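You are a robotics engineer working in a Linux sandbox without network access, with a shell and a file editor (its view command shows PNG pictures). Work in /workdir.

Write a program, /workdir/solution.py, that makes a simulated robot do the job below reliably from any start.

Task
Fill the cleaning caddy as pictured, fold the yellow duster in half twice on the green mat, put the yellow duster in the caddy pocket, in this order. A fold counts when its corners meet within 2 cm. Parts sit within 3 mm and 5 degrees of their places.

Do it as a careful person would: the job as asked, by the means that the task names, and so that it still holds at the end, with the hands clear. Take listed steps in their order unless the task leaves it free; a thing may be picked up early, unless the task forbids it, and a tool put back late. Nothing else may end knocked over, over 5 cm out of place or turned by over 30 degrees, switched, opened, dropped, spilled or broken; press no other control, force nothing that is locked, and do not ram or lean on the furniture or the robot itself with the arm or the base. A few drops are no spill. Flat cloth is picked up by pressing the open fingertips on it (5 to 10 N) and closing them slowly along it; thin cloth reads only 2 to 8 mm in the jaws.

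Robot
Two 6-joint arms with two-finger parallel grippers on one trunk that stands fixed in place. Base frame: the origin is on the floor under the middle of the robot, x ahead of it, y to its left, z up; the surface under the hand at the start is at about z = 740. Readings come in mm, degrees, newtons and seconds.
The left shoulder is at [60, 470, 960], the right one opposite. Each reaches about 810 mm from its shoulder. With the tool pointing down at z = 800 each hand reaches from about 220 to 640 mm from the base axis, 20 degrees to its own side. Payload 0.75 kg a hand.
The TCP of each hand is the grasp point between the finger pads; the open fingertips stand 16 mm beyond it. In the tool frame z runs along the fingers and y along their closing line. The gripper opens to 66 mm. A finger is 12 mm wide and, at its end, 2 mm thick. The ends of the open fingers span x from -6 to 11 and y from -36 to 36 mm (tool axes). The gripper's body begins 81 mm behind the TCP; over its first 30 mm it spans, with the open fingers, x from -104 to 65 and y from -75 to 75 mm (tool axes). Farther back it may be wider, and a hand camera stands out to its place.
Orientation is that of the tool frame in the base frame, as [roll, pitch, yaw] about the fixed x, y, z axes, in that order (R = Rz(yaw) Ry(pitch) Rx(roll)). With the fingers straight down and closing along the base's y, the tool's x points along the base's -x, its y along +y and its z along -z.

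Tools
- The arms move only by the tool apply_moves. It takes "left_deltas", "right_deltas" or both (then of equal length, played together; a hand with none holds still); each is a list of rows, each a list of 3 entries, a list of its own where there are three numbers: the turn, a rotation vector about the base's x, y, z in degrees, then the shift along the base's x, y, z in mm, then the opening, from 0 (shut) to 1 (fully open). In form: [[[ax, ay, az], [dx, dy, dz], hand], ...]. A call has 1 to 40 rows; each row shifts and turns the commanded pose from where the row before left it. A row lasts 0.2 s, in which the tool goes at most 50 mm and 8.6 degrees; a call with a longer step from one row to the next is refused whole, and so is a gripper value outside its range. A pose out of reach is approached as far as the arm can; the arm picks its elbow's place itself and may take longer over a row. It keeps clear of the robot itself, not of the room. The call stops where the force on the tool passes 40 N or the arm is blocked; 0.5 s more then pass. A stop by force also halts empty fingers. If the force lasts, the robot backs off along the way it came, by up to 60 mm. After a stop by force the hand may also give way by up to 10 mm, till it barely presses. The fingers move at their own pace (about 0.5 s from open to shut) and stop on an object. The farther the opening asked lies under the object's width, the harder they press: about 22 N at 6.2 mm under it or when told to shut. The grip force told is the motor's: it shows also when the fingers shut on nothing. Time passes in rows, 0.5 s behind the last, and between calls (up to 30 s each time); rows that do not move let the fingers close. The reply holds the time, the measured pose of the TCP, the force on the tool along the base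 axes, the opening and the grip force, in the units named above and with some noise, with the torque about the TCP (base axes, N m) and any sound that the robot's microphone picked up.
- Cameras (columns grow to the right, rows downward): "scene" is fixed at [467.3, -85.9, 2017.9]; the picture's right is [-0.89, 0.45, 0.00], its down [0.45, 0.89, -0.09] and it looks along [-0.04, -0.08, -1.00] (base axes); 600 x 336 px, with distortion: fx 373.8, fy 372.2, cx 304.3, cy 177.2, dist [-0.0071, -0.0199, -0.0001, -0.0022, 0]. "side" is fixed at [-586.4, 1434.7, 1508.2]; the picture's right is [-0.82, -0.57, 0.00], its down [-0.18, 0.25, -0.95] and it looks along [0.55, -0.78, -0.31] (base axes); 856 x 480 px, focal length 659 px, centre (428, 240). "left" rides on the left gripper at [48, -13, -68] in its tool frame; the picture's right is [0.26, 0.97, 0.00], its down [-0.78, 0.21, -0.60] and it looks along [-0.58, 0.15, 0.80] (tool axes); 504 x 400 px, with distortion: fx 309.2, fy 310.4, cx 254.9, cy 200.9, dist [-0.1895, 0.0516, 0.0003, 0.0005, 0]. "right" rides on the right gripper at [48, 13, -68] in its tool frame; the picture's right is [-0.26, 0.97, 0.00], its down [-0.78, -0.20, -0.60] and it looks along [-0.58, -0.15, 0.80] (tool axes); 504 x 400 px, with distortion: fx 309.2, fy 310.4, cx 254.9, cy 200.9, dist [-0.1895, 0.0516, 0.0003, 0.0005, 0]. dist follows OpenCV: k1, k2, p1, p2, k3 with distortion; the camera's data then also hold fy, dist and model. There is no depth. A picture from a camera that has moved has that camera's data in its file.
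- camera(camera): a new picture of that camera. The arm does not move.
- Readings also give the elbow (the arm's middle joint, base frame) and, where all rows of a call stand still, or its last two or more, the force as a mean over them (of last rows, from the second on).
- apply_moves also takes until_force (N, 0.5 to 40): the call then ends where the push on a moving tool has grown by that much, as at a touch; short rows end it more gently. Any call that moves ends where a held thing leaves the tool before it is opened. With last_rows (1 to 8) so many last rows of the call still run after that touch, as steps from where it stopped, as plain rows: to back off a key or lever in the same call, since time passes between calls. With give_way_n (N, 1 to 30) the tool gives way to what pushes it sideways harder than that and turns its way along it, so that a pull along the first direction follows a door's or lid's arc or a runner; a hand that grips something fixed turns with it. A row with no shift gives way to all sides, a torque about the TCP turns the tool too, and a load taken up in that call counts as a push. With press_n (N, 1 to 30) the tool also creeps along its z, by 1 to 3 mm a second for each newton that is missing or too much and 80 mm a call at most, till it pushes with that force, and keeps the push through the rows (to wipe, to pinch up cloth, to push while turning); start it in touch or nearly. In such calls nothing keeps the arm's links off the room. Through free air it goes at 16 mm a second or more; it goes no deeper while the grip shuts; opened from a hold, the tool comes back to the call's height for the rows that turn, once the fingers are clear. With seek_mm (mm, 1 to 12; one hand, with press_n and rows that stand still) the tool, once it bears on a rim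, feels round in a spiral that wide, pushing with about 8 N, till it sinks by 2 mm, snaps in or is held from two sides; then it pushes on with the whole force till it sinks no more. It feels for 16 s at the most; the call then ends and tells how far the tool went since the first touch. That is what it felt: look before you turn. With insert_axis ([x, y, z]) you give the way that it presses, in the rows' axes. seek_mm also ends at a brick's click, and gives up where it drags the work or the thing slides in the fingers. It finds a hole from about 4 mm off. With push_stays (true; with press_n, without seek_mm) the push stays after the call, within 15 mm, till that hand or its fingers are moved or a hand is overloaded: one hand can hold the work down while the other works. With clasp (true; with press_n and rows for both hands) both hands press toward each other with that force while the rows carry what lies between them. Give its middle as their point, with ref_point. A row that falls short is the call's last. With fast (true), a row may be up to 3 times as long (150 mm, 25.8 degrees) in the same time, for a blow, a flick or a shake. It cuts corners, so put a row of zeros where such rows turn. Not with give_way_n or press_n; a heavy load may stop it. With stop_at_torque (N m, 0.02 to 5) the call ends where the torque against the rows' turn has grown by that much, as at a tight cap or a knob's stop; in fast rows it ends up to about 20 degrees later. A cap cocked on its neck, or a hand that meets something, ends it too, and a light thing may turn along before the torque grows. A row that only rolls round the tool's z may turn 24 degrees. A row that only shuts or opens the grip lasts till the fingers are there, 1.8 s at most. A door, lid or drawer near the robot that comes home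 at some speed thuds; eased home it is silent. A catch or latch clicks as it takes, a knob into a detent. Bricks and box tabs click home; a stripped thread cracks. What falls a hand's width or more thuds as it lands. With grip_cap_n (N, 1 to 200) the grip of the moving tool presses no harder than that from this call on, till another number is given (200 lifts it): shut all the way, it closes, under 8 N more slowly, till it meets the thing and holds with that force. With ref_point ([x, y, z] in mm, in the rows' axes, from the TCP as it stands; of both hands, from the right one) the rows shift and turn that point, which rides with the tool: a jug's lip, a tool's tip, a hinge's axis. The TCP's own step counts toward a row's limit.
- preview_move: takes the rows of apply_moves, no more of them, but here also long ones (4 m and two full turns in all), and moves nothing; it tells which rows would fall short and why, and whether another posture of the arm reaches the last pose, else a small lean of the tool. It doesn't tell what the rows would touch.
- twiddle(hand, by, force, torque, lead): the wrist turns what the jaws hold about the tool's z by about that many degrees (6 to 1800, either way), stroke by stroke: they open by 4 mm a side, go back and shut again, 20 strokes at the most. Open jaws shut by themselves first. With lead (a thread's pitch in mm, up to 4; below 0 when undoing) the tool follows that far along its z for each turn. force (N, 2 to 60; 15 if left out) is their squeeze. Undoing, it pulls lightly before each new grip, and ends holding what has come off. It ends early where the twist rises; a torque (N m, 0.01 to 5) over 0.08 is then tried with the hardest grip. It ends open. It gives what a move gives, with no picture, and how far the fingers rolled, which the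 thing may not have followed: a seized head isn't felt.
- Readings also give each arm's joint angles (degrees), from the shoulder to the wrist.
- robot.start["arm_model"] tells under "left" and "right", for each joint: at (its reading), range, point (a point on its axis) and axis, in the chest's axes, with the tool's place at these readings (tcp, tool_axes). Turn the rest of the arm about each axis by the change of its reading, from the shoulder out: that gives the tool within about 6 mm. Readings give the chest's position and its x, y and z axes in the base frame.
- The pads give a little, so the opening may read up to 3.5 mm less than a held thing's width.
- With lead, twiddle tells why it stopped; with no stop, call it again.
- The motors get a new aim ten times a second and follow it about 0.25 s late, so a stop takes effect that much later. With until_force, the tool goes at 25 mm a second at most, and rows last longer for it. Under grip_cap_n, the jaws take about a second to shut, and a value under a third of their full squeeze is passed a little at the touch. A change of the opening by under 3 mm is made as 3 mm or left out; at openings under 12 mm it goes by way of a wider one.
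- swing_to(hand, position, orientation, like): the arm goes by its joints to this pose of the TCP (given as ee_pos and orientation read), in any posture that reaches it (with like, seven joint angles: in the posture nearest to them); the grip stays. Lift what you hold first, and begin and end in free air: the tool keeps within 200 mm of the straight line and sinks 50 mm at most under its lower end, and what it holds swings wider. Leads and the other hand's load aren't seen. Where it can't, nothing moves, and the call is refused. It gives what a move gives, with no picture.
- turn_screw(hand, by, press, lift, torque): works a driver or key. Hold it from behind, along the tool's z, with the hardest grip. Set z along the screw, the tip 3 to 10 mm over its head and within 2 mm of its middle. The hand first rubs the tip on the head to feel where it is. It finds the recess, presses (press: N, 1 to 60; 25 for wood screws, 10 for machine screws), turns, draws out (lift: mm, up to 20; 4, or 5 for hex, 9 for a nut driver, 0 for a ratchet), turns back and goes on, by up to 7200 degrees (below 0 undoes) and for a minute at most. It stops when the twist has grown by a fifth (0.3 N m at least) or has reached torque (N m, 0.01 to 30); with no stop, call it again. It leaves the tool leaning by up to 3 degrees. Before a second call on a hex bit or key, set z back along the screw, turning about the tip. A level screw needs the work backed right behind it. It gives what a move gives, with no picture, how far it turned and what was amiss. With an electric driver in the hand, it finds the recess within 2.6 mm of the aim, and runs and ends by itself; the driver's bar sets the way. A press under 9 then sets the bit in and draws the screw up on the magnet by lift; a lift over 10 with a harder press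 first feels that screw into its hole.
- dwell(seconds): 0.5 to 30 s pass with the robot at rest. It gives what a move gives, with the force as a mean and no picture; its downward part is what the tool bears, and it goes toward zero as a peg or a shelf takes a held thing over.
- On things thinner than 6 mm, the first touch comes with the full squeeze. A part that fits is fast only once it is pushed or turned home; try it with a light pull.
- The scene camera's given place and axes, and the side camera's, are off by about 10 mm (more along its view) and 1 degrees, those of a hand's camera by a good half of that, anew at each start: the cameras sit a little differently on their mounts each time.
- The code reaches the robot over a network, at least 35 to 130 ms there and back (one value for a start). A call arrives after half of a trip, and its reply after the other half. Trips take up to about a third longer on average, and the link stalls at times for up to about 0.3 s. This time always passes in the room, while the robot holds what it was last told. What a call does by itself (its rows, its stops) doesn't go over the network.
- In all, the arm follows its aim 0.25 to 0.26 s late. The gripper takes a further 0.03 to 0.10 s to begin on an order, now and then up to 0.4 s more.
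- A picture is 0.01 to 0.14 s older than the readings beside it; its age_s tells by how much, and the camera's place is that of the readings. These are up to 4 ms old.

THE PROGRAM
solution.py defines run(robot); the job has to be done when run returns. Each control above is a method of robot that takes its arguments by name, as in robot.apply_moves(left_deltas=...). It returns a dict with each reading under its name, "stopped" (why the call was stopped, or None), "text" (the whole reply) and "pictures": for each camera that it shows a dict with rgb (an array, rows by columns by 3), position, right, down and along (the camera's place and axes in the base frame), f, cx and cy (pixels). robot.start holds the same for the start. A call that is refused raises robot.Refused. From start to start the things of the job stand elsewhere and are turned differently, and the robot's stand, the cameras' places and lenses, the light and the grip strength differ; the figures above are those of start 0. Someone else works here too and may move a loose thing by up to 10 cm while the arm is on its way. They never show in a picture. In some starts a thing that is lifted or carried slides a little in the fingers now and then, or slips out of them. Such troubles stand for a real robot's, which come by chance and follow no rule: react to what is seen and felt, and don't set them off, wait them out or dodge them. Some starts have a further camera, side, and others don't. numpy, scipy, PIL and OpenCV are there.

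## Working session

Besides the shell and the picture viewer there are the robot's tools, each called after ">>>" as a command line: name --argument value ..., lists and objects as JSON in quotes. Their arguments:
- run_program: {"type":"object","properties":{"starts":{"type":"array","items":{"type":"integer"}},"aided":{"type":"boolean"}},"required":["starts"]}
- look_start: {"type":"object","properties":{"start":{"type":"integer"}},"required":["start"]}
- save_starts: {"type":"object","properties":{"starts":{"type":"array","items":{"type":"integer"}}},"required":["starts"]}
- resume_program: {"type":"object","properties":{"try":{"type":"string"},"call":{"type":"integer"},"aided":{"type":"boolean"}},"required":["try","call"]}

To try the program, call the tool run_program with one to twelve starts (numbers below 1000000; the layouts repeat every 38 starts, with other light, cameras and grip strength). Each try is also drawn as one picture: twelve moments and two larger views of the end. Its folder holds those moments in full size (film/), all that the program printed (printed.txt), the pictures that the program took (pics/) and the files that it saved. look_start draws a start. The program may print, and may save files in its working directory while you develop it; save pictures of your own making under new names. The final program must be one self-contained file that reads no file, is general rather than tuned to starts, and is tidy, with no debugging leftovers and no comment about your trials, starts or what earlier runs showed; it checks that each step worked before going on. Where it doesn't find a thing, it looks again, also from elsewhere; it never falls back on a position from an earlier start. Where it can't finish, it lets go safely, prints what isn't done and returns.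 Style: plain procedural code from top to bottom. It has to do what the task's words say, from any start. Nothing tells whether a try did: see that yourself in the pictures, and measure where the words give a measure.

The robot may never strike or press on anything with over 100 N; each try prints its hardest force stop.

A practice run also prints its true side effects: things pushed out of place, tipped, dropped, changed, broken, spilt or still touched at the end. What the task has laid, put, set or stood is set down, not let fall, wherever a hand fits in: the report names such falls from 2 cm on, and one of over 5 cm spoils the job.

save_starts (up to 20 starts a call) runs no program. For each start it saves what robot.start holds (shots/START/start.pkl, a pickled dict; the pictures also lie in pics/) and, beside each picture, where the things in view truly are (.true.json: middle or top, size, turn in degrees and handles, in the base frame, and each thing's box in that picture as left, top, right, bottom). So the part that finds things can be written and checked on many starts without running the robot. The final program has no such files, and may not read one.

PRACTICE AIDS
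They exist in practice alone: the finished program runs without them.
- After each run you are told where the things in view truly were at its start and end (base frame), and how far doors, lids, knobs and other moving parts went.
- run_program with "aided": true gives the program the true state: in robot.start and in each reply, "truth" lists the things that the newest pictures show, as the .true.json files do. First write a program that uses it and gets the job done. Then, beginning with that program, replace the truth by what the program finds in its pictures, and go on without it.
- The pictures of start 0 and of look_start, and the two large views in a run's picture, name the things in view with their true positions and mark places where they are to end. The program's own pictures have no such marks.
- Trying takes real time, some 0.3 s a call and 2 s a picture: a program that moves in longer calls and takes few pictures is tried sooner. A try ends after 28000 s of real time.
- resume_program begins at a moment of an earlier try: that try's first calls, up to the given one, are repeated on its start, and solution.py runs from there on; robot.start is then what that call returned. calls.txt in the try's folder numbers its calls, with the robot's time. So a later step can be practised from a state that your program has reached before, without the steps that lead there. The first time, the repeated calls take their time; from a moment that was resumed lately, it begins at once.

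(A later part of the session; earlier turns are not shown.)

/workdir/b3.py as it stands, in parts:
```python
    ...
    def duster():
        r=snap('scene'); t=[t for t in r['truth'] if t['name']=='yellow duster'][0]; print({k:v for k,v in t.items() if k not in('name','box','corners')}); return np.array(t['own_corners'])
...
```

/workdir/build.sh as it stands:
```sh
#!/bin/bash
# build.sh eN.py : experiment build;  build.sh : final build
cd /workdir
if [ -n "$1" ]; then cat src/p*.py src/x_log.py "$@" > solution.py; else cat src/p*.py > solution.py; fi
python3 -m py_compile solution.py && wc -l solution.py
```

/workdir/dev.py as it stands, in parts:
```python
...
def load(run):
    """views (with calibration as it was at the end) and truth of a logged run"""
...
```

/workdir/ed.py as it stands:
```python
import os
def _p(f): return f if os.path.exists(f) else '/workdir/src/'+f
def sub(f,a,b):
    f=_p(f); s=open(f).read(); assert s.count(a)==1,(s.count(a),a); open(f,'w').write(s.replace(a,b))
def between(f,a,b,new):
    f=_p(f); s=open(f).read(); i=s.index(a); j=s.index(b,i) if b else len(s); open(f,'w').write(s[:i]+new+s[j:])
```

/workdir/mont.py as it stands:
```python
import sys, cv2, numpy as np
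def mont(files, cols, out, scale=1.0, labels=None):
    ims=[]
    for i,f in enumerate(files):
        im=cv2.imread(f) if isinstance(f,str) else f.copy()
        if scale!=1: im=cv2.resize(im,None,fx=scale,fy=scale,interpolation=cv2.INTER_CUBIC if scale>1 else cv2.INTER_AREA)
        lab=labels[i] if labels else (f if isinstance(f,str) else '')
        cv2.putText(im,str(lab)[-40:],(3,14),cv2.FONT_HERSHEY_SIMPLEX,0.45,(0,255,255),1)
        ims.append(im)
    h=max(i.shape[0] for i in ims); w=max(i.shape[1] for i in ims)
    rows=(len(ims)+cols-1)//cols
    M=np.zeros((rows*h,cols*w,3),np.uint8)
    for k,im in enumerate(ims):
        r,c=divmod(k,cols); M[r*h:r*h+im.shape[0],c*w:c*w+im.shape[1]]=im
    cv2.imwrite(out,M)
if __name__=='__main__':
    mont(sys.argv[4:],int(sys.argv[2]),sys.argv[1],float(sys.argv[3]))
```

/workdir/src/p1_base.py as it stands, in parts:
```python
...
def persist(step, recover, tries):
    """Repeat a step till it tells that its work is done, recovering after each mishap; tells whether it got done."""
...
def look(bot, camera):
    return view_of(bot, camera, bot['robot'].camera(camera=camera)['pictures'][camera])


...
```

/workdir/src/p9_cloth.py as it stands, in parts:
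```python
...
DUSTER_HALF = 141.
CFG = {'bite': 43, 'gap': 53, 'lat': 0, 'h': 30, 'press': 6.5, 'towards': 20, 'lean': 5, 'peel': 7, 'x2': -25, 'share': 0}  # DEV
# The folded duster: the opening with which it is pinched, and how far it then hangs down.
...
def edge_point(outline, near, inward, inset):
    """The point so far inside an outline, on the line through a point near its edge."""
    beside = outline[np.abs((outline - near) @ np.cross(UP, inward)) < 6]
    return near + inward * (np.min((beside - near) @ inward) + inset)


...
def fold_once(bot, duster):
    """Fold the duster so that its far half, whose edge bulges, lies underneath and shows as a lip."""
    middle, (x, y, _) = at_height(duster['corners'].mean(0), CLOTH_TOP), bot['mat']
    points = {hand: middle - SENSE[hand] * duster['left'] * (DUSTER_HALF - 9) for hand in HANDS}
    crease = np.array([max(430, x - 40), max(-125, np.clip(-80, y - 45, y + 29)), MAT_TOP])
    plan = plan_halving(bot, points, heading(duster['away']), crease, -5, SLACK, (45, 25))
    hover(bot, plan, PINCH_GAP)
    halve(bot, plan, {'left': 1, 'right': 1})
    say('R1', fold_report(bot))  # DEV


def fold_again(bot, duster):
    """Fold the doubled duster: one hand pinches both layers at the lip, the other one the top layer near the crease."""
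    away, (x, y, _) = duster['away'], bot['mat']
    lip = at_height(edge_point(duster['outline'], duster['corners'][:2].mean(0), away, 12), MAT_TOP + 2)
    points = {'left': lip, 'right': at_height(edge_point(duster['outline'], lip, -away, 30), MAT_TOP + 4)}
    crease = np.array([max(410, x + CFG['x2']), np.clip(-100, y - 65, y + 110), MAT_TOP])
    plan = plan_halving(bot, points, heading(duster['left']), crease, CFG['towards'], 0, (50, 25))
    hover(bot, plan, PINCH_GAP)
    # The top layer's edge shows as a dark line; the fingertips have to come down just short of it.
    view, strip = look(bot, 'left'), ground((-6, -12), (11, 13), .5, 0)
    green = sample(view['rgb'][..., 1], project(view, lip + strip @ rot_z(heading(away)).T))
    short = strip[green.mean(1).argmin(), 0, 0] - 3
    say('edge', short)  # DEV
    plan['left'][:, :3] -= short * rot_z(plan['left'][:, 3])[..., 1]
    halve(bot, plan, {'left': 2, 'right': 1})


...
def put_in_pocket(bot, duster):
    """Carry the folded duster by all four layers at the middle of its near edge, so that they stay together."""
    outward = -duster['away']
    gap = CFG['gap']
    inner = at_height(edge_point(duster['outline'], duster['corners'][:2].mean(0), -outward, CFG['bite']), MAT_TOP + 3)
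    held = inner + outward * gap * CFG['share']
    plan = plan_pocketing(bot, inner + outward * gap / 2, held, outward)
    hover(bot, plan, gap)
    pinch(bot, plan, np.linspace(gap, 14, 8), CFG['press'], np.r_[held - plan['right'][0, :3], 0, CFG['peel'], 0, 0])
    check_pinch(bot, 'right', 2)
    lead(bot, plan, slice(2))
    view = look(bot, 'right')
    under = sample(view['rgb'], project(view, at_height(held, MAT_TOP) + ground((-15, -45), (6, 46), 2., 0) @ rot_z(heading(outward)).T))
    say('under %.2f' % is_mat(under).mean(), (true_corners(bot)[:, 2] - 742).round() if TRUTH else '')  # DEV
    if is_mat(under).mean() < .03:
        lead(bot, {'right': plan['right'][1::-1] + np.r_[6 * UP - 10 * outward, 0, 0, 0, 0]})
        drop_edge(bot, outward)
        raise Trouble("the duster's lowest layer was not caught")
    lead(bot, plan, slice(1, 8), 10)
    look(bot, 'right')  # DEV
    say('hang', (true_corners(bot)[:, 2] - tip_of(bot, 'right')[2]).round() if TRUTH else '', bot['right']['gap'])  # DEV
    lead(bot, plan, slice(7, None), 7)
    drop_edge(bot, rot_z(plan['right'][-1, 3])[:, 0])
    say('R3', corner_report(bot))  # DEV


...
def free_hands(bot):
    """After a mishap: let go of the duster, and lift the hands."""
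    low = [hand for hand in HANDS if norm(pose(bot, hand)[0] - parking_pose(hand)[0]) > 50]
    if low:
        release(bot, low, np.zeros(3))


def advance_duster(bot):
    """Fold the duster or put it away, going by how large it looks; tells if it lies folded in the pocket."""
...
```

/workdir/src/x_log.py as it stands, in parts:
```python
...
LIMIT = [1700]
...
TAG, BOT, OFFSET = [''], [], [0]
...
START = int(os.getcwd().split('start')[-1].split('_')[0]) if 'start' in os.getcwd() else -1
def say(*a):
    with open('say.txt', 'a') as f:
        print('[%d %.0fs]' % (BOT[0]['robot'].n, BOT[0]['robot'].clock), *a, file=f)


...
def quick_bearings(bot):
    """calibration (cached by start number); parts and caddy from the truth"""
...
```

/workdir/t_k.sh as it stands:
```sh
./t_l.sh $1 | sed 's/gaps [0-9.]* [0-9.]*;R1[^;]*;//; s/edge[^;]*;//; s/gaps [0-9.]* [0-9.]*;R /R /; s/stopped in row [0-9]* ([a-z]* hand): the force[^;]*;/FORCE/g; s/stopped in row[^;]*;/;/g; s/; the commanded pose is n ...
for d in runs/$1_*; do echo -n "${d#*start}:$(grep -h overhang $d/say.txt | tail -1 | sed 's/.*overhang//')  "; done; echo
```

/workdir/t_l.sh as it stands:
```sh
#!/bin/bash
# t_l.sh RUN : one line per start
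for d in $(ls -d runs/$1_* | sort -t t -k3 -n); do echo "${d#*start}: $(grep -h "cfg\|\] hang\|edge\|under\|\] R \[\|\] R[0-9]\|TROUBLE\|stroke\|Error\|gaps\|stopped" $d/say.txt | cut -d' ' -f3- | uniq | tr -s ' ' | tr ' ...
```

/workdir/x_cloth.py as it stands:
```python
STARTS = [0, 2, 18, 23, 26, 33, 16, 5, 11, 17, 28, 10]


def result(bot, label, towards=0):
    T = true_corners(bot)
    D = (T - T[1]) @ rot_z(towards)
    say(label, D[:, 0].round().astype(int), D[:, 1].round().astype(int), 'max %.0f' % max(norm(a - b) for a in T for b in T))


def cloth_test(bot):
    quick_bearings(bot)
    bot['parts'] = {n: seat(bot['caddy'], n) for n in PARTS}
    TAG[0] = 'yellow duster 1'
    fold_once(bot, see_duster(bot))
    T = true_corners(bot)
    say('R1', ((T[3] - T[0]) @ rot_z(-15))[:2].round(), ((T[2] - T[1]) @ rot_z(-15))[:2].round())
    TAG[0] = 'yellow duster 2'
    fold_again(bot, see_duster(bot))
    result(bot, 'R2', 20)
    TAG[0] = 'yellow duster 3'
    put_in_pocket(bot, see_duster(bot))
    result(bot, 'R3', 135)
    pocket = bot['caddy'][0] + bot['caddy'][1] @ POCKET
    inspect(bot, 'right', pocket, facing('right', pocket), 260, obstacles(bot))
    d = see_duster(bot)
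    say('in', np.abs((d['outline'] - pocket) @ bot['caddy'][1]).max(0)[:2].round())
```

```bash
cd /workdir && for r in 046 047 048 049 050 051 052 053 056; do echo "== $r"; grep -n "CFG.update\|^VAR\|dict(" $(ls -d runs/${r}_* | head -1)/solution.py | tail -3 | cut -c1-260;  ./t_l.sh $r | sed 's/gaps [0-9. ]*;//g; s/R1[^;]*;//; s/edge[^;]*;//; s/under[^;]*;//g; s/hang[^;]*;//g; s/ z[0-9]*//g; s/pinch stopped[^;]*;[^;]*;//g; s/TROUBLE[^;]*/MISS/g' | cut -c1-130; done
```

```text
== 046
2071:            e = dict(call=name, n=self.n, kw=kw, reply={k: v for k, v in r.items() if k != 'text'}, clock=self.clock, tag=TAG[0])
169: R [11 15 11] [-14 -10 -12] max 18;R3 [ 8 13 8] [-18 -7 -4] max 20
170: lead stopped an arm fell short of its goal;MISS;R [-2 50 60] [-15 -38 -41] max 73;MISS;
157: R [ 8 12 6] [-14 -5 -3] max 16;R3 [3 9 0] [-15 1 4] max 20
158: R [ 4 11 8] [-10 -3 -4] max 12;R3 [ 3 6 -1] [-13 -2 1] max 14
152: R [ 2 10 6] [-6 -6 -6] max 12;R3 [-2 6 3] [-8 -5 -5] max 15
154: MISS;R [12 18 10] [-20 -18 -16] max 26;R3 [13 16 9] [-26 -19 -15] max 29
162: lead stopped an arm fell short of its goal;MISS;R [-9 17 19] [ -8 -35 -36] max 41;R3 [ 9 41 48] [-16 8 8] max 49
163: R [ 4 12 6] [-12 -6 -5] max 14;R3 [-2 10 -2] [-19 -7 -9] max 24
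173: R [10 15 11] [-14 -7 -9] max 17;R3 [ 2 17 7] [-25 -8 -13] max 26
155: MISS; the commanded pose is now the measured one;R [11 19 20] [-14 -14 -23] max 30;R3 [1 7 6] [-19 -11 -11] max 19
168: MISS;R [11 19 14] [-17 -9 -11] max 21;R3 [107 126 116] [-88 -70 -67] max 144;R [107 126 116] [-88 -70 -67] max 144;MISS;
175: MISS;lead stopped an arm fell short of its goal;MISS;R [-5 36 41] [-12 -42 -43] max 59;MISS;R [ 4 48 56] [-15 -48 -53] max 77
== 047
2076:            e = dict(call=name, n=self.n, kw=kw, reply={k: v for k, v in r.items() if k != 'text'}, clock=self.clock, tag=TAG[0])
0: cfg 0;R [ 8 11 6] [-17 -7 -8] max 19;R3 [-1 6 1] [-20 -3 -2] max 22
19: cfg 0;R [ 7 13 6] [-9 0 -2] max 13;R3 [10 13 8] [-16 -5 -3] max 20
154: cfg 0;MISS;R [14 5 11] [-15 8 -8] max 24;R3 [11 4 9] [-17 11 2] max 29
168: cfg 0;R [10 17 14] [-13 -6 -8] max 18;R3 [56 72 72] [-62 -44 -43] max 84
1: cfg 1;R [ 7 13 7] [-12 -9 -9] max 17;R3 [ 7 11 1] [-14 -1 -1] max 17
22: cfg 1;R [10 15 6] [-11 -3 -3] max 15;R3 [ 6 13 3] [-12 6 7] max 19
155: cfg 1;R [ 6 13 5] [-8 -8 -7] max 15;R3 [ 8 12 6] [-18 -14 -7] max 20
170: cfg 1;R [ 8 13 1] [-11 -2 -2] max 14;R3 [ 9 11 -3] [-14 7 9] max 27
7: cfg 2;R [ 4 20 14] [-20 -7 -1] max 21;R3 [ 5 13 4] [-18 -3 -9] max 19
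9: cfg 2;R [14 22 16] [-26 -16 -13] max 30;R3 [ 8 20 14] [-33 -13 -17] max 34
162: cfg 2;R [ 6 21 13] [-25 -11 -3] max 26;R3 [10 14 9] [-32 -14 -5] max 34
175: cfg 2;R [13 21 13] [-25 -19 -13] max 28;R3 [ 0 18 11] [-34 -18 -16] max 37
== 048
2075:            e = dict(call=name, n=self.n, kw=kw, reply={k: v for k, v in r.items() if k != 'text'}, clock=self.clock, tag=TAG[0])
0: cfg 0;R [18 22 21] [-18 -11 -23] max 31;MISS;R [ 7 16 17] [-24 -10 -16] max 31;MISS;R [ 9 17 16] [-25 -11 -15] max 32;MISS;
19: cfg 0;R [13 17 16] [-16 -7 -16] max 23;R3 [18 17 7] [-23 -10 -16] max 29
154: cfg 0;MISS;R [18 12 26] [-16 2 -27] max 38;R3 [12 9 25] [-29 -2 -26] max 38
168: cfg 0;MISS;R [16 17 6] [-17 -6 -5] max 23;MISS;R [ 0 -3 -4] [-24 -8 -7] max 24;MISS; the commanded pose is now the measured o
1: cfg 1;MISS;R [11 4 7] [-12 4 -12] max 17;R3 [3 4 2] [-24 -3 -14] max 24
22: cfg 1;MISS;R [ 4 -2 4] [-5 16 -4] max 22;R3 [ 4 -5 -2] [-6 13 1] max 21
155: cfg 1;R [ 7 10 10] [ -4 -1 -11] max 16;R3 [ 0 10 9] [-20 -7 -14] max 26
170: cfg 1;MISS;MISS;R [3 9 1] [2 3 0] max 9;MISS;
7: cfg 2;R [17 19 21] [ -6 -1 -16] max 27;R3 [11 20 24] [-25 -14 -26] max 36
9: cfg 2;R [16 20 19] [-14 -4 -17] max 26;MISS;R [ 6 17 20] [-23 -9 -18] max 33;MISS;R [ 6 19 23] [-27 -13 -16] max 35;MISS;
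162: cfg 2;MISS;MISS;R [20 23 28] [-11 -3 -21] max 35;MISS;
175: cfg 2;R [ 6 12 2] [-9 -4 -3] max 13;R3 [ 1 13 5] [-16 0 3] max 22
== 049
2079:            e = dict(call=name, n=self.n, kw=kw, reply={k: v for k, v in r.items() if k != 'text'}, clock=self.clock, tag=TAG[0])
7: cfg 0;R [ 9 13 5] [-12 -4 -7] max 15;R3 [2 9 0] [-19 -6 -2] max 23
154: cfg 0;R [ 6 14 7] [-8 -3 -4] max 14;R3 [ 5 13 3] [-14 -5 -7] max 15
170: cfg 0;R [ 5 10 0] [-5 2 3] max 11;R3 [ 4 9 -5] [-14 1 -2] max 18
19: cfg 1;R [ 6 11 5] [-4 -3 -3] max 12;R3 [-4 10 1] [-18 -3 -4] max 25
155: cfg 1;R [1 9 0] [-2 -3 -1] max 10;R3 [-1 7 1] [-14 -6 -5] max 21
175: cfg 1;R [3 9 1] [-1 -5 -2] max 11;R3 [ 7 10 -3] [-9 -7 -5] max 15
0: cfg 2;R [ 2 10 2] [-5 -7 -8] max 13;R3 [-3 6 -4] [-9 -6 -7] max 17
22: cfg 2;R [ 6 11 4] [-5 -2 -2] max 12;R3 [-5 1 -2] [-9 -4 -5] max 10
162: cfg 2;R [ 5 10 1] [-5 1 -1] max 11;R3 [ 1 10 3] [-18 -3 -1] max 24
1: cfg 3;R [ 6 10 2] [-6 -4 -6] max 11;R3 [ 3 7 -3] [-15 -8 -7] max 16
9: cfg 3;R [4 8 6] [-4 -2 -4] max 9;R3 [ 3 10 7] [-20 -8 -6] max 20
168: cfg 3;R [ 8 12 5] [-6 2 -2] max 12;MISS;R [ 9 11 4] [-7 -2 -1] max 18;MISS; the commanded pose is now the measured one;
== 050
2081:            e = dict(call=name, n=self.n, kw=kw, reply={k: v for k, v in r.items() if k != 'text'}, clock=self.clock, tag=TAG[0])
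7: cfg 0;R [ 6 11 4] [-7 0 -2] max 12;R3 [ 2 12 5] [-19 -7 -7] max 23
168: cfg 0;R [ 5 11 4] [-5 0 -4] max 11;R3 [-6 6 2] [-16 -8 -13] max 23;R [-6 6 2] [-16 -8 -13] max 23;MISS;
170: cfg 0;R [10 12 4] [-5 -3 -5] max 13;R3 [ 7 14 11] [-9 4 3] max 19
19: cfg 1;MISS;R [27 11 1] [-24 -1 -3] max 36;MISS;
155: cfg 1;R [ 7 11 4] [-10 -9 -6] max 15;R3 [11 14 8] [-4 3 5] max 15
175: cfg 1;R [5 9 2] [-5 -3 -5] max 10;R3 [10 11 1] [-12 -9 -10] max 19
0: cfg 2;R [ 6 10 3] [-4 -2 -2] max 11;MISS;R [5 9 4] [-4 0 -1] max 17;R3 [ 9 12 4] [-12 -1 -1] max 16;
22: cfg 2;R [ 8 12 8] [-5 2 -4] max 12;MISS;R [5 7 2] [-7 -4 -7] max 29;MISS;
162: cfg 2;R [ 7 10 3] [-6 1 -1] max 10;MISS;R [ 0 10 -2] [-13 1 -4] max 29;R3 [28 38 29] [-37 -26 -24] max 47;
1: cfg 3;R [ 4 10 3] [-2 1 -1] max 10;MISS;R [ 4 11 3] [-4 0 -2] max 18;R3 [2 9 4] [-17 -6 -6] max 22;
9: cfg 3;R [ 7 11 5] [-8 -2 -4] max 12;MISS;R [ 8 11 4] [-10 -4 -4] max 22;R3 [29 37 28] [-38 -26 -26] max 48;
154: cfg 3;R [ 6 11 5] [-3 -5 -8] max 12;R3 [ 2 10 5] [-15 -11 -11] max 18;R [ 2 10 5] [-15 -11 -11] max 18;MISS;
== 051
2099:            e = dict(call=name, n=self.n, kw=kw, reply={k: v for k, v in r.items() if k != 'text'}, clock=self.clock, tag=TAG[0])
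7: cfg 0;R [ 9 13 7] [-7 -2 -5] max 14;R3 [11 15 14] [-21 -10 -3] max 24
168: cfg 0;R [ 9 14 8] [-8 -1 -4] max 14;R3 [-3 9 12] [-16 -6 -7] max 20
170: cfg 0;R [ 8 12 7] [-6 -2 -4] max 13;R3 [ 5 11 9] [-25 -15 -16] max 25
19: cfg 1;R [ 6 10 2] [-5 1 -2] max 11;R3 [10 17 8] [-22 -13 -12] max 24
155: cfg 1;R [ 3 10 3] [-4 -1 -2] max 10;R3 [ 2 10 8] [-24 -15 -15] max 24
175: cfg 1;R [4 9 1] [-5 -8 -6] max 12;R3 [-1 10 4] [-13 -15 -13] max 20
0: cfg 2;R [ 3 10 4] [-7 -3 -6] max 11;R3 [ 2 6 -4] [-14 -8 -10] max 15
22: cfg 2;R [ 6 11 5] [-8 -1 -5] max 11;R3 [ 2 11 9] [-21 -8 -10] max 21
162: cfg 2;R [ 9 13 8] [-7 -1 -5] max 13;R3 [ 7 16 9] [-22 -13 -16] max 23
1: cfg 3;R [ 8 12 3] [-8 -4 -5] max 13;MISS;R [2 8 4] [-16 -6 -4] max 16;R3 [ 5 12 3] [-29 -12 -10] max 29;
9: cfg 3;R [ 6 10 4] [-5 1 -2] max 11;R3 [-3 10 6] [-16 2 2] max 21
154: cfg 3;R [ 6 14 7] [-1 0 -2] max 14;R3 [ 3 18 -2] [-24 -4 -24] max 29
== 052
2108:            e = dict(call=name, n=self.n, kw=kw, reply={k: v for k, v in r.items() if k != 'text'}, clock=self.clock, tag=TAG[0])
7: cfg 0;R [ 7 12 4] [-8 0 -3] max 12;R3 [2 9 0] [-19 -11 -10] max 19
168: cfg 0;R [ 6 12 9] [-2 2 -3] max 12;MISS;R [-5 10 6] [-11 2 -11] max 20;MISS;
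170: cfg 0;R [ 8 12 7] [-7 -1 -6] max 12;R3 [ 7 14 11] [-23 -13 -15] max 24
19: cfg 1;R [11 14 7] [-13 -5 -7] max 17;R3 [ 9 15 11] [-25 -12 -13] max 26
155: cfg 1;R [4 8 3] [ 4 4 -1] max 10;R3 [-1 6 1] [-1 4 4] max 17
175: cfg 1;R [ 5 10 0] [-6 -2 -2] max 11;R3 [-3 5 -2] [-19 -8 -8] max 20
0: cfg 2;R [3 8 2] [-6 -6 -7] max 10;R3 [ 8 12 2] [-17 -9 -9] max 19
22: cfg 2;R [12 16 9] [-6 -3 -6] max 16;R3 [ 7 17 11] [-15 -4 -5] max 20
162: cfg 2;R [ 6 10 4] [-5 1 -6] max 11;R3 [ 6 16 12] [-27 -13 -13] max 28
1: cfg 3;R [ 5 10 3] [ 0 -1 -3] max 10;MISS;R [-1 10 5] [-6 -1 -3] max 17;MISS;
9: cfg 3;R [ 7 14 5] [-6 -4 -5] max 15;MISS;R [ 3 12 9] [-9 -6 0] max 18;MISS;
154: cfg 3;R [ 5 11 5] [-5 0 -6] max 12;MISS;R [ 0 10 6] [-12 -6 -4] max 16;MISS;
== 053
2101:            e = dict(call=name, n=self.n, kw=kw, reply={k: v for k, v in r.items() if k != 'text'}, clock=self.clock, tag=TAG[0])
7: cfg 0;R [3 8 2] [1 5 2] max 10;MISS;
168: cfg 0;R [ 6 10 2] [ 0 1 -1] max 11;R3 [-1 15 12] [-10 -9 -13] max 18;
170: cfg 0;R [ 3 12 4] [-7 -9 -9] max 15;R3 [ 5 10 2] [-7 -4 -6] max 15;
19: cfg 1;R [ 9 14 9] [-13 -6 -8] max 16;MISS;
155: cfg 1;R [ 5 12 3] [-7 -4 -4] max 13;MISS;
175: cfg 1;R [2 9 3] [-2 -2 -4] max 10;R3 [6 9 4] [-10 -9 -8] max 15;
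0: cfg 2;R [ 9 12 5] [-7 -9 -9] max 15;R3 [ 4 11 5] [-18 -13 -11] max 22;
22: cfg 2;R [ 8 11 4] [-4 1 -4] max 12;R3 [ 9 16 12] [-18 -8 -10] max 21;
162: cfg 2;R [3 9 6] [-1 6 -1] max 11;MISS;
1: cfg 3;R [ 9 13 5] [-7 -4 -7] max 14;R3 [ 3 11 5] [-17 -5 -3] max 21;
9: cfg 3;R [ 3 10 3] [-1 1 -1] max 11;R3 [ 2 13 8] [-19 -9 -7] max 20;
154: cfg 3;R [ 6 13 4] [-6 -5 -7] max 14;R3 [11 15 8] [-16 -10 -9] max 20;
== 056
2109:            e = dict(call=name, n=self.n, kw=kw, reply={k: v for k, v in r.items() if k != 'text'}, clock=self.clock, tag=TAG[0])
2244:    CFG.update([dict(swing=-45, lat=20, bite=38), dict(swing=-22, lat=10, bite=40), dict(swing=25, lat=-3, bite=44), dict(lat=5, stage=[11, 16, 24])][k])
3: cfg 0;R [5 7 5] [-2 -3 -7] max 10;R3 [1 4 6] [12 16 14] max 19;
7: cfg 0;R [ 8 11 3] [-8 0 -1] max 11;R3 [-3 -3 -6] [ 5 19 21] max 22;
170: cfg 0;R [ 7 12 4] [-7 -4 -6] max 13;R3 [ 7 14 10] [-5 -2 -3] max 14;
19: cfg 1;R [ 8 11 5] [-7 2 -5] max 11;R3 [13 12 6] [-18 1 2] max 22;
155: cfg 1;R [ 5 10 5] [-3 -4 -6] max 11;R3 [ 6 17 12] [-22 -10 -11] max 23;
175: cfg 1;R [ 7 10 4] [-4 -2 -5] max 11;R3 [14 17 11] [ 0 8 10] max 18;
0: cfg 2;MISS;
22: cfg 2;R [ 8 12 7] [-7 2 -4] max 12;R3 [5 7 1] [-25 -9 -11] max 25;
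162: cfg 2;R [ 8 10 5] [-4 1 -6] max 11;R3 [7 7 2] [-12 -9 -14] max 16;
1: cfg 3;R [ 9 13 6] [-10 0 -6] max 13;R3 [ 4 6 -7] [-16 1 -6] max 17;
9: cfg 3;R [ 7 10 3] [-10 -2 -5] max 13;R3 [ 3 13 5] [-23 -3 -3] max 24;
154: cfg 3;R [10 12 7] [-9 -1 -7] max 13;R3 [-1 8 5] [-17 1 -1] max 24;
```

```bash
cd /workdir; grep -ln "press_n" e*.py x_cloth.py src/*.py src_bak_ctx*/*.py; grep -n "press_n" x_cloth.py src_bak_ctx6/*.py src/*.py | cut -c1-250; cat t_v3.py t_v4.py
```

```text
from dev import *
ims=[]
for s in sys.argv[2:]:
    L=pickle.load(open(f'runs/{sys.argv[1]}_start{s}/log.pkl','rb'))
    E=[e for e in L if e['tag']=='yellow duster 3' and e['call']=='camera' and 'right' in e['reply']['pictures']]
    e=E[-1]; b=pickle.loads(e['state']); note_readings(b,e['reply']) if 'right_ee_pos' in e['reply'] else 0
    v=view_of(b,'right',e['reply']['pictures']['right'])
    T=[t for x in L if x['n']<=e['n'] for t in x['reply'].get('truth',[]) if t['name']=='yellow duster'][-1]
    M=[t for x in L for t in x['reply'].get('truth',[]) if t['name']=='green mat'][-1]
    C=np.array([at_height(b['mat'],0)+rot_z(b['mat'][2])@(np.array(c,float)-at_height(M['top'],0)) for c in T['own_corners']])
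    px=project(v,C); im=cv2.resize(e['reply']['pictures']['right']['rgb'],None,fx=2.5,fy=2.5,interpolation=cv2.INTER_CUBIC)
    for i,p in enumerate(px): cv2.circle(im,tuple(int(x) for x in p*2.5),3,(255,0,0),-1); cv2.putText(im,str(i),tuple(int(x) for x in p*2.5+4),0,.5,(0,0,255),1)
    c=(px.mean(0)*2.5).astype(int); im=cv2.copyMakeBorder(im,250,250,250,250,0)[c[1]:c[1]+500,c[0]:c[0]+500].copy()
    cv2.putText(im,s,(5,25),0,.8,(255,0,0),2); ims.append(im)
n=(len(ims)+1)//2
cv2.imwrite('/tmp/v.png',np.vstack([np.hstack(ims[:n]),np.hstack(ims[-n:])])[...,::-1])
from dev import *
ims=[]
for s in sys.argv[2:]:
    L=pickle.load(open(f'runs/{sys.argv[1]}_start{s}/log.pkl','rb'))
    E=[e for e in L if e['tag']=='yellow duster 3' and e['call']=='camera' and 'right' in e['reply']['pictures']]
    im=E[0]['reply']['pictures']['right']['rgb'].copy()
    cv2.putText(im,s,(5,25),0,.8,(255,0,0),2); ims.append(im)
n=(len(ims)+1)//2
cv2.imwrite('/tmp/v.png',np.vstack([np.hstack(ims[:n]),np.hstack(ims[-n:])])[...,::-1])
```

```bash
cd /workdir && cat > t_v6.py <<'EOF'
from dev import *
ims=[]
for a in sys.argv[1:]:
    r,s=a.split(':')
    L=pickle.load(open(f'runs/{r}_start{s}/log.pkl','rb'))
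    E=[e for e in L if e['tag']=='yellow duster 3' and e['call']=='camera' and 'right' in e['reply']['pictures']]
    im=E[0]['reply']['pictures']['right']['rgb'].copy()
    cv2.putText(im,a,(5,25),0,.8,(255,0,0),2); ims.append(im)
n=(len(ims)+1)//2
cv2.imwrite('/tmp/v.png',np.vstack([np.hstack(ims[:n]),np.hstack(ims[-n:])])[...,::-1])
EOF
python3 t_v6.py 059:7 059:2 059:22 059:168 059:170 060:154; grep -n "press_n" b3.py b4.py | head -5
```

```text
b3.py:19:        r=robot.apply_moves(**{h+'_deltas':z*10},press_n=6); show(h,r)
b3.py:20:        r=robot.apply_moves(**{h+'_deltas':[[[0,0,0],[0,0,0],o] for o in np.linspace(.75,0,12)]+[[[0,0,0],[0,0,0],0]]*2},press_n=6); show(h,r); last['r']=r
```

View /tmp/v.png

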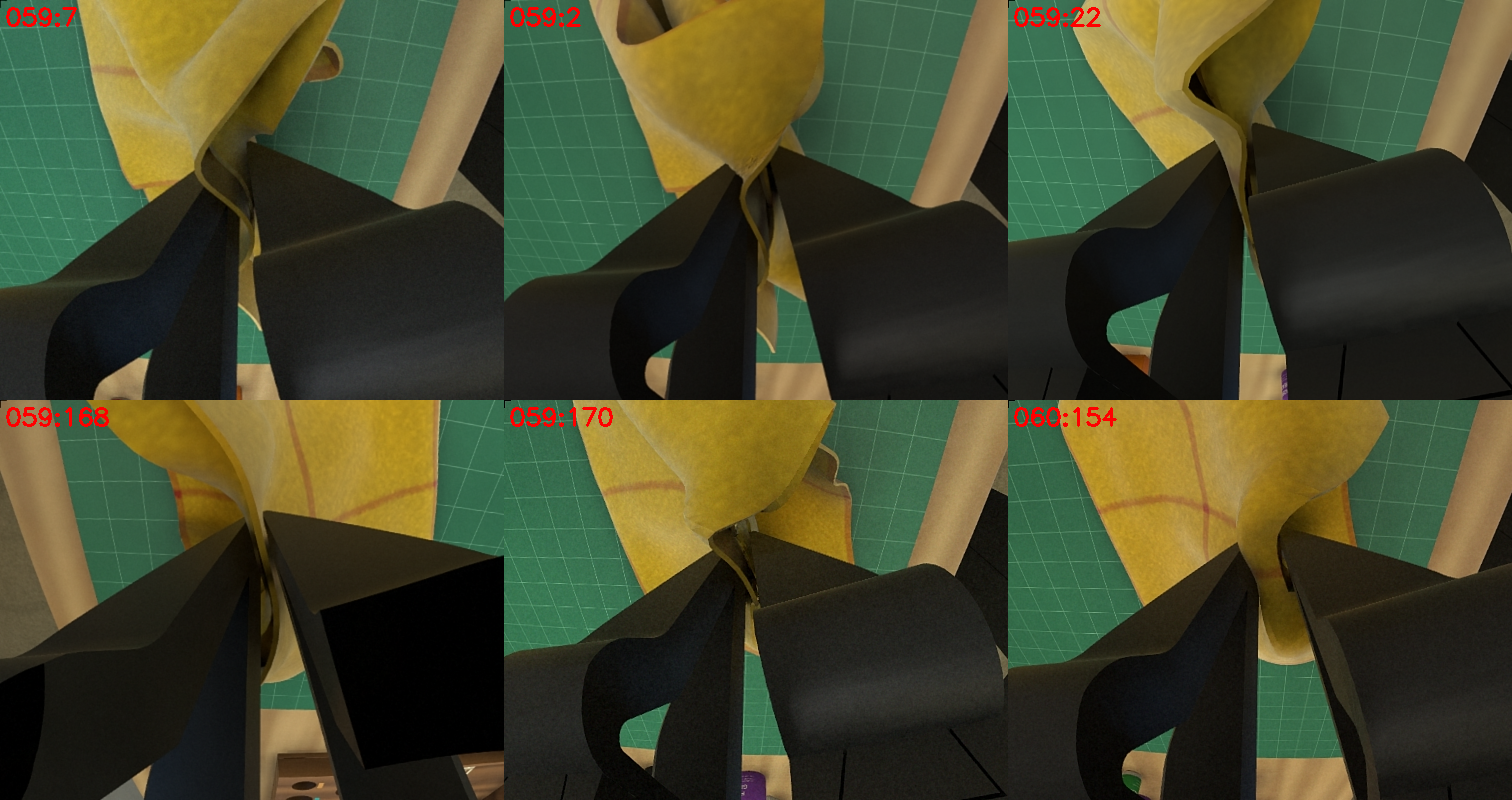

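```bash
cd /workdir && PYTHONPATH=. python3 - <<'EOF'
from ed import *
f='src/p9_cloth.py'
sub(f,"'share': 0}","'share': 0, 'bias': 0}")
sub(f,"max(-125, np.clip(-80, y - 45, y + 29))","max(-106, np.clip(-80, y - 45, y + 29))")
sub(f,"edge_point(duster['outline'], duster['corners'][:2].mean(0), away, 12)","edge_point(duster['outline'], duster['corners'][:2].mean(0) - CFG['bias'] * duster['left'], away, 12)")
sub(f,"edge_point(duster['outline'], duster['corners'][:2].mean(0), -outward, CFG['bite'])","edge_point(duster['outline'], duster['corners'][:2].mean(0) + CFG['lat'] * duster['left'], -outward, CFG['bite'])")
EOF
cat > e42.py <<'EOF'

real_play = play


def play(bot, aims, grips=None):
    if TAG[0] == 'yellow duster 3' and grips and len(aims['right']) == 17:
        for a, b in ((0, 5), (5, 10), (10, 17)):
            real_play(bot, {'right': aims['right'][a:b]}, {'right': grips['right'][a:b]})
            look(bot, 'right')
    else:
        real_play(bot, aims, grips)


def experiment(bot):
    LIMIT[0] = 400
    k = STARTS.index(START) % 2
    CFG.update(bias=4, press=5)
    CFG.update([dict(bite=42, gap=51, lean=5.2), dict(bite=52, gap=60, lean=4.2)][k])
    quick_bearings(bot)
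    say('cfg', k)
    persist(lambda: advance_duster(bot), lambda: free_hands(bot), 3)


STARTS = [168, 155, 162, 154, 170, 175, 2, 1, 9, 19, 22, 7]
EOF
./build.sh e42.py
```

```text
2250 solution.py
```

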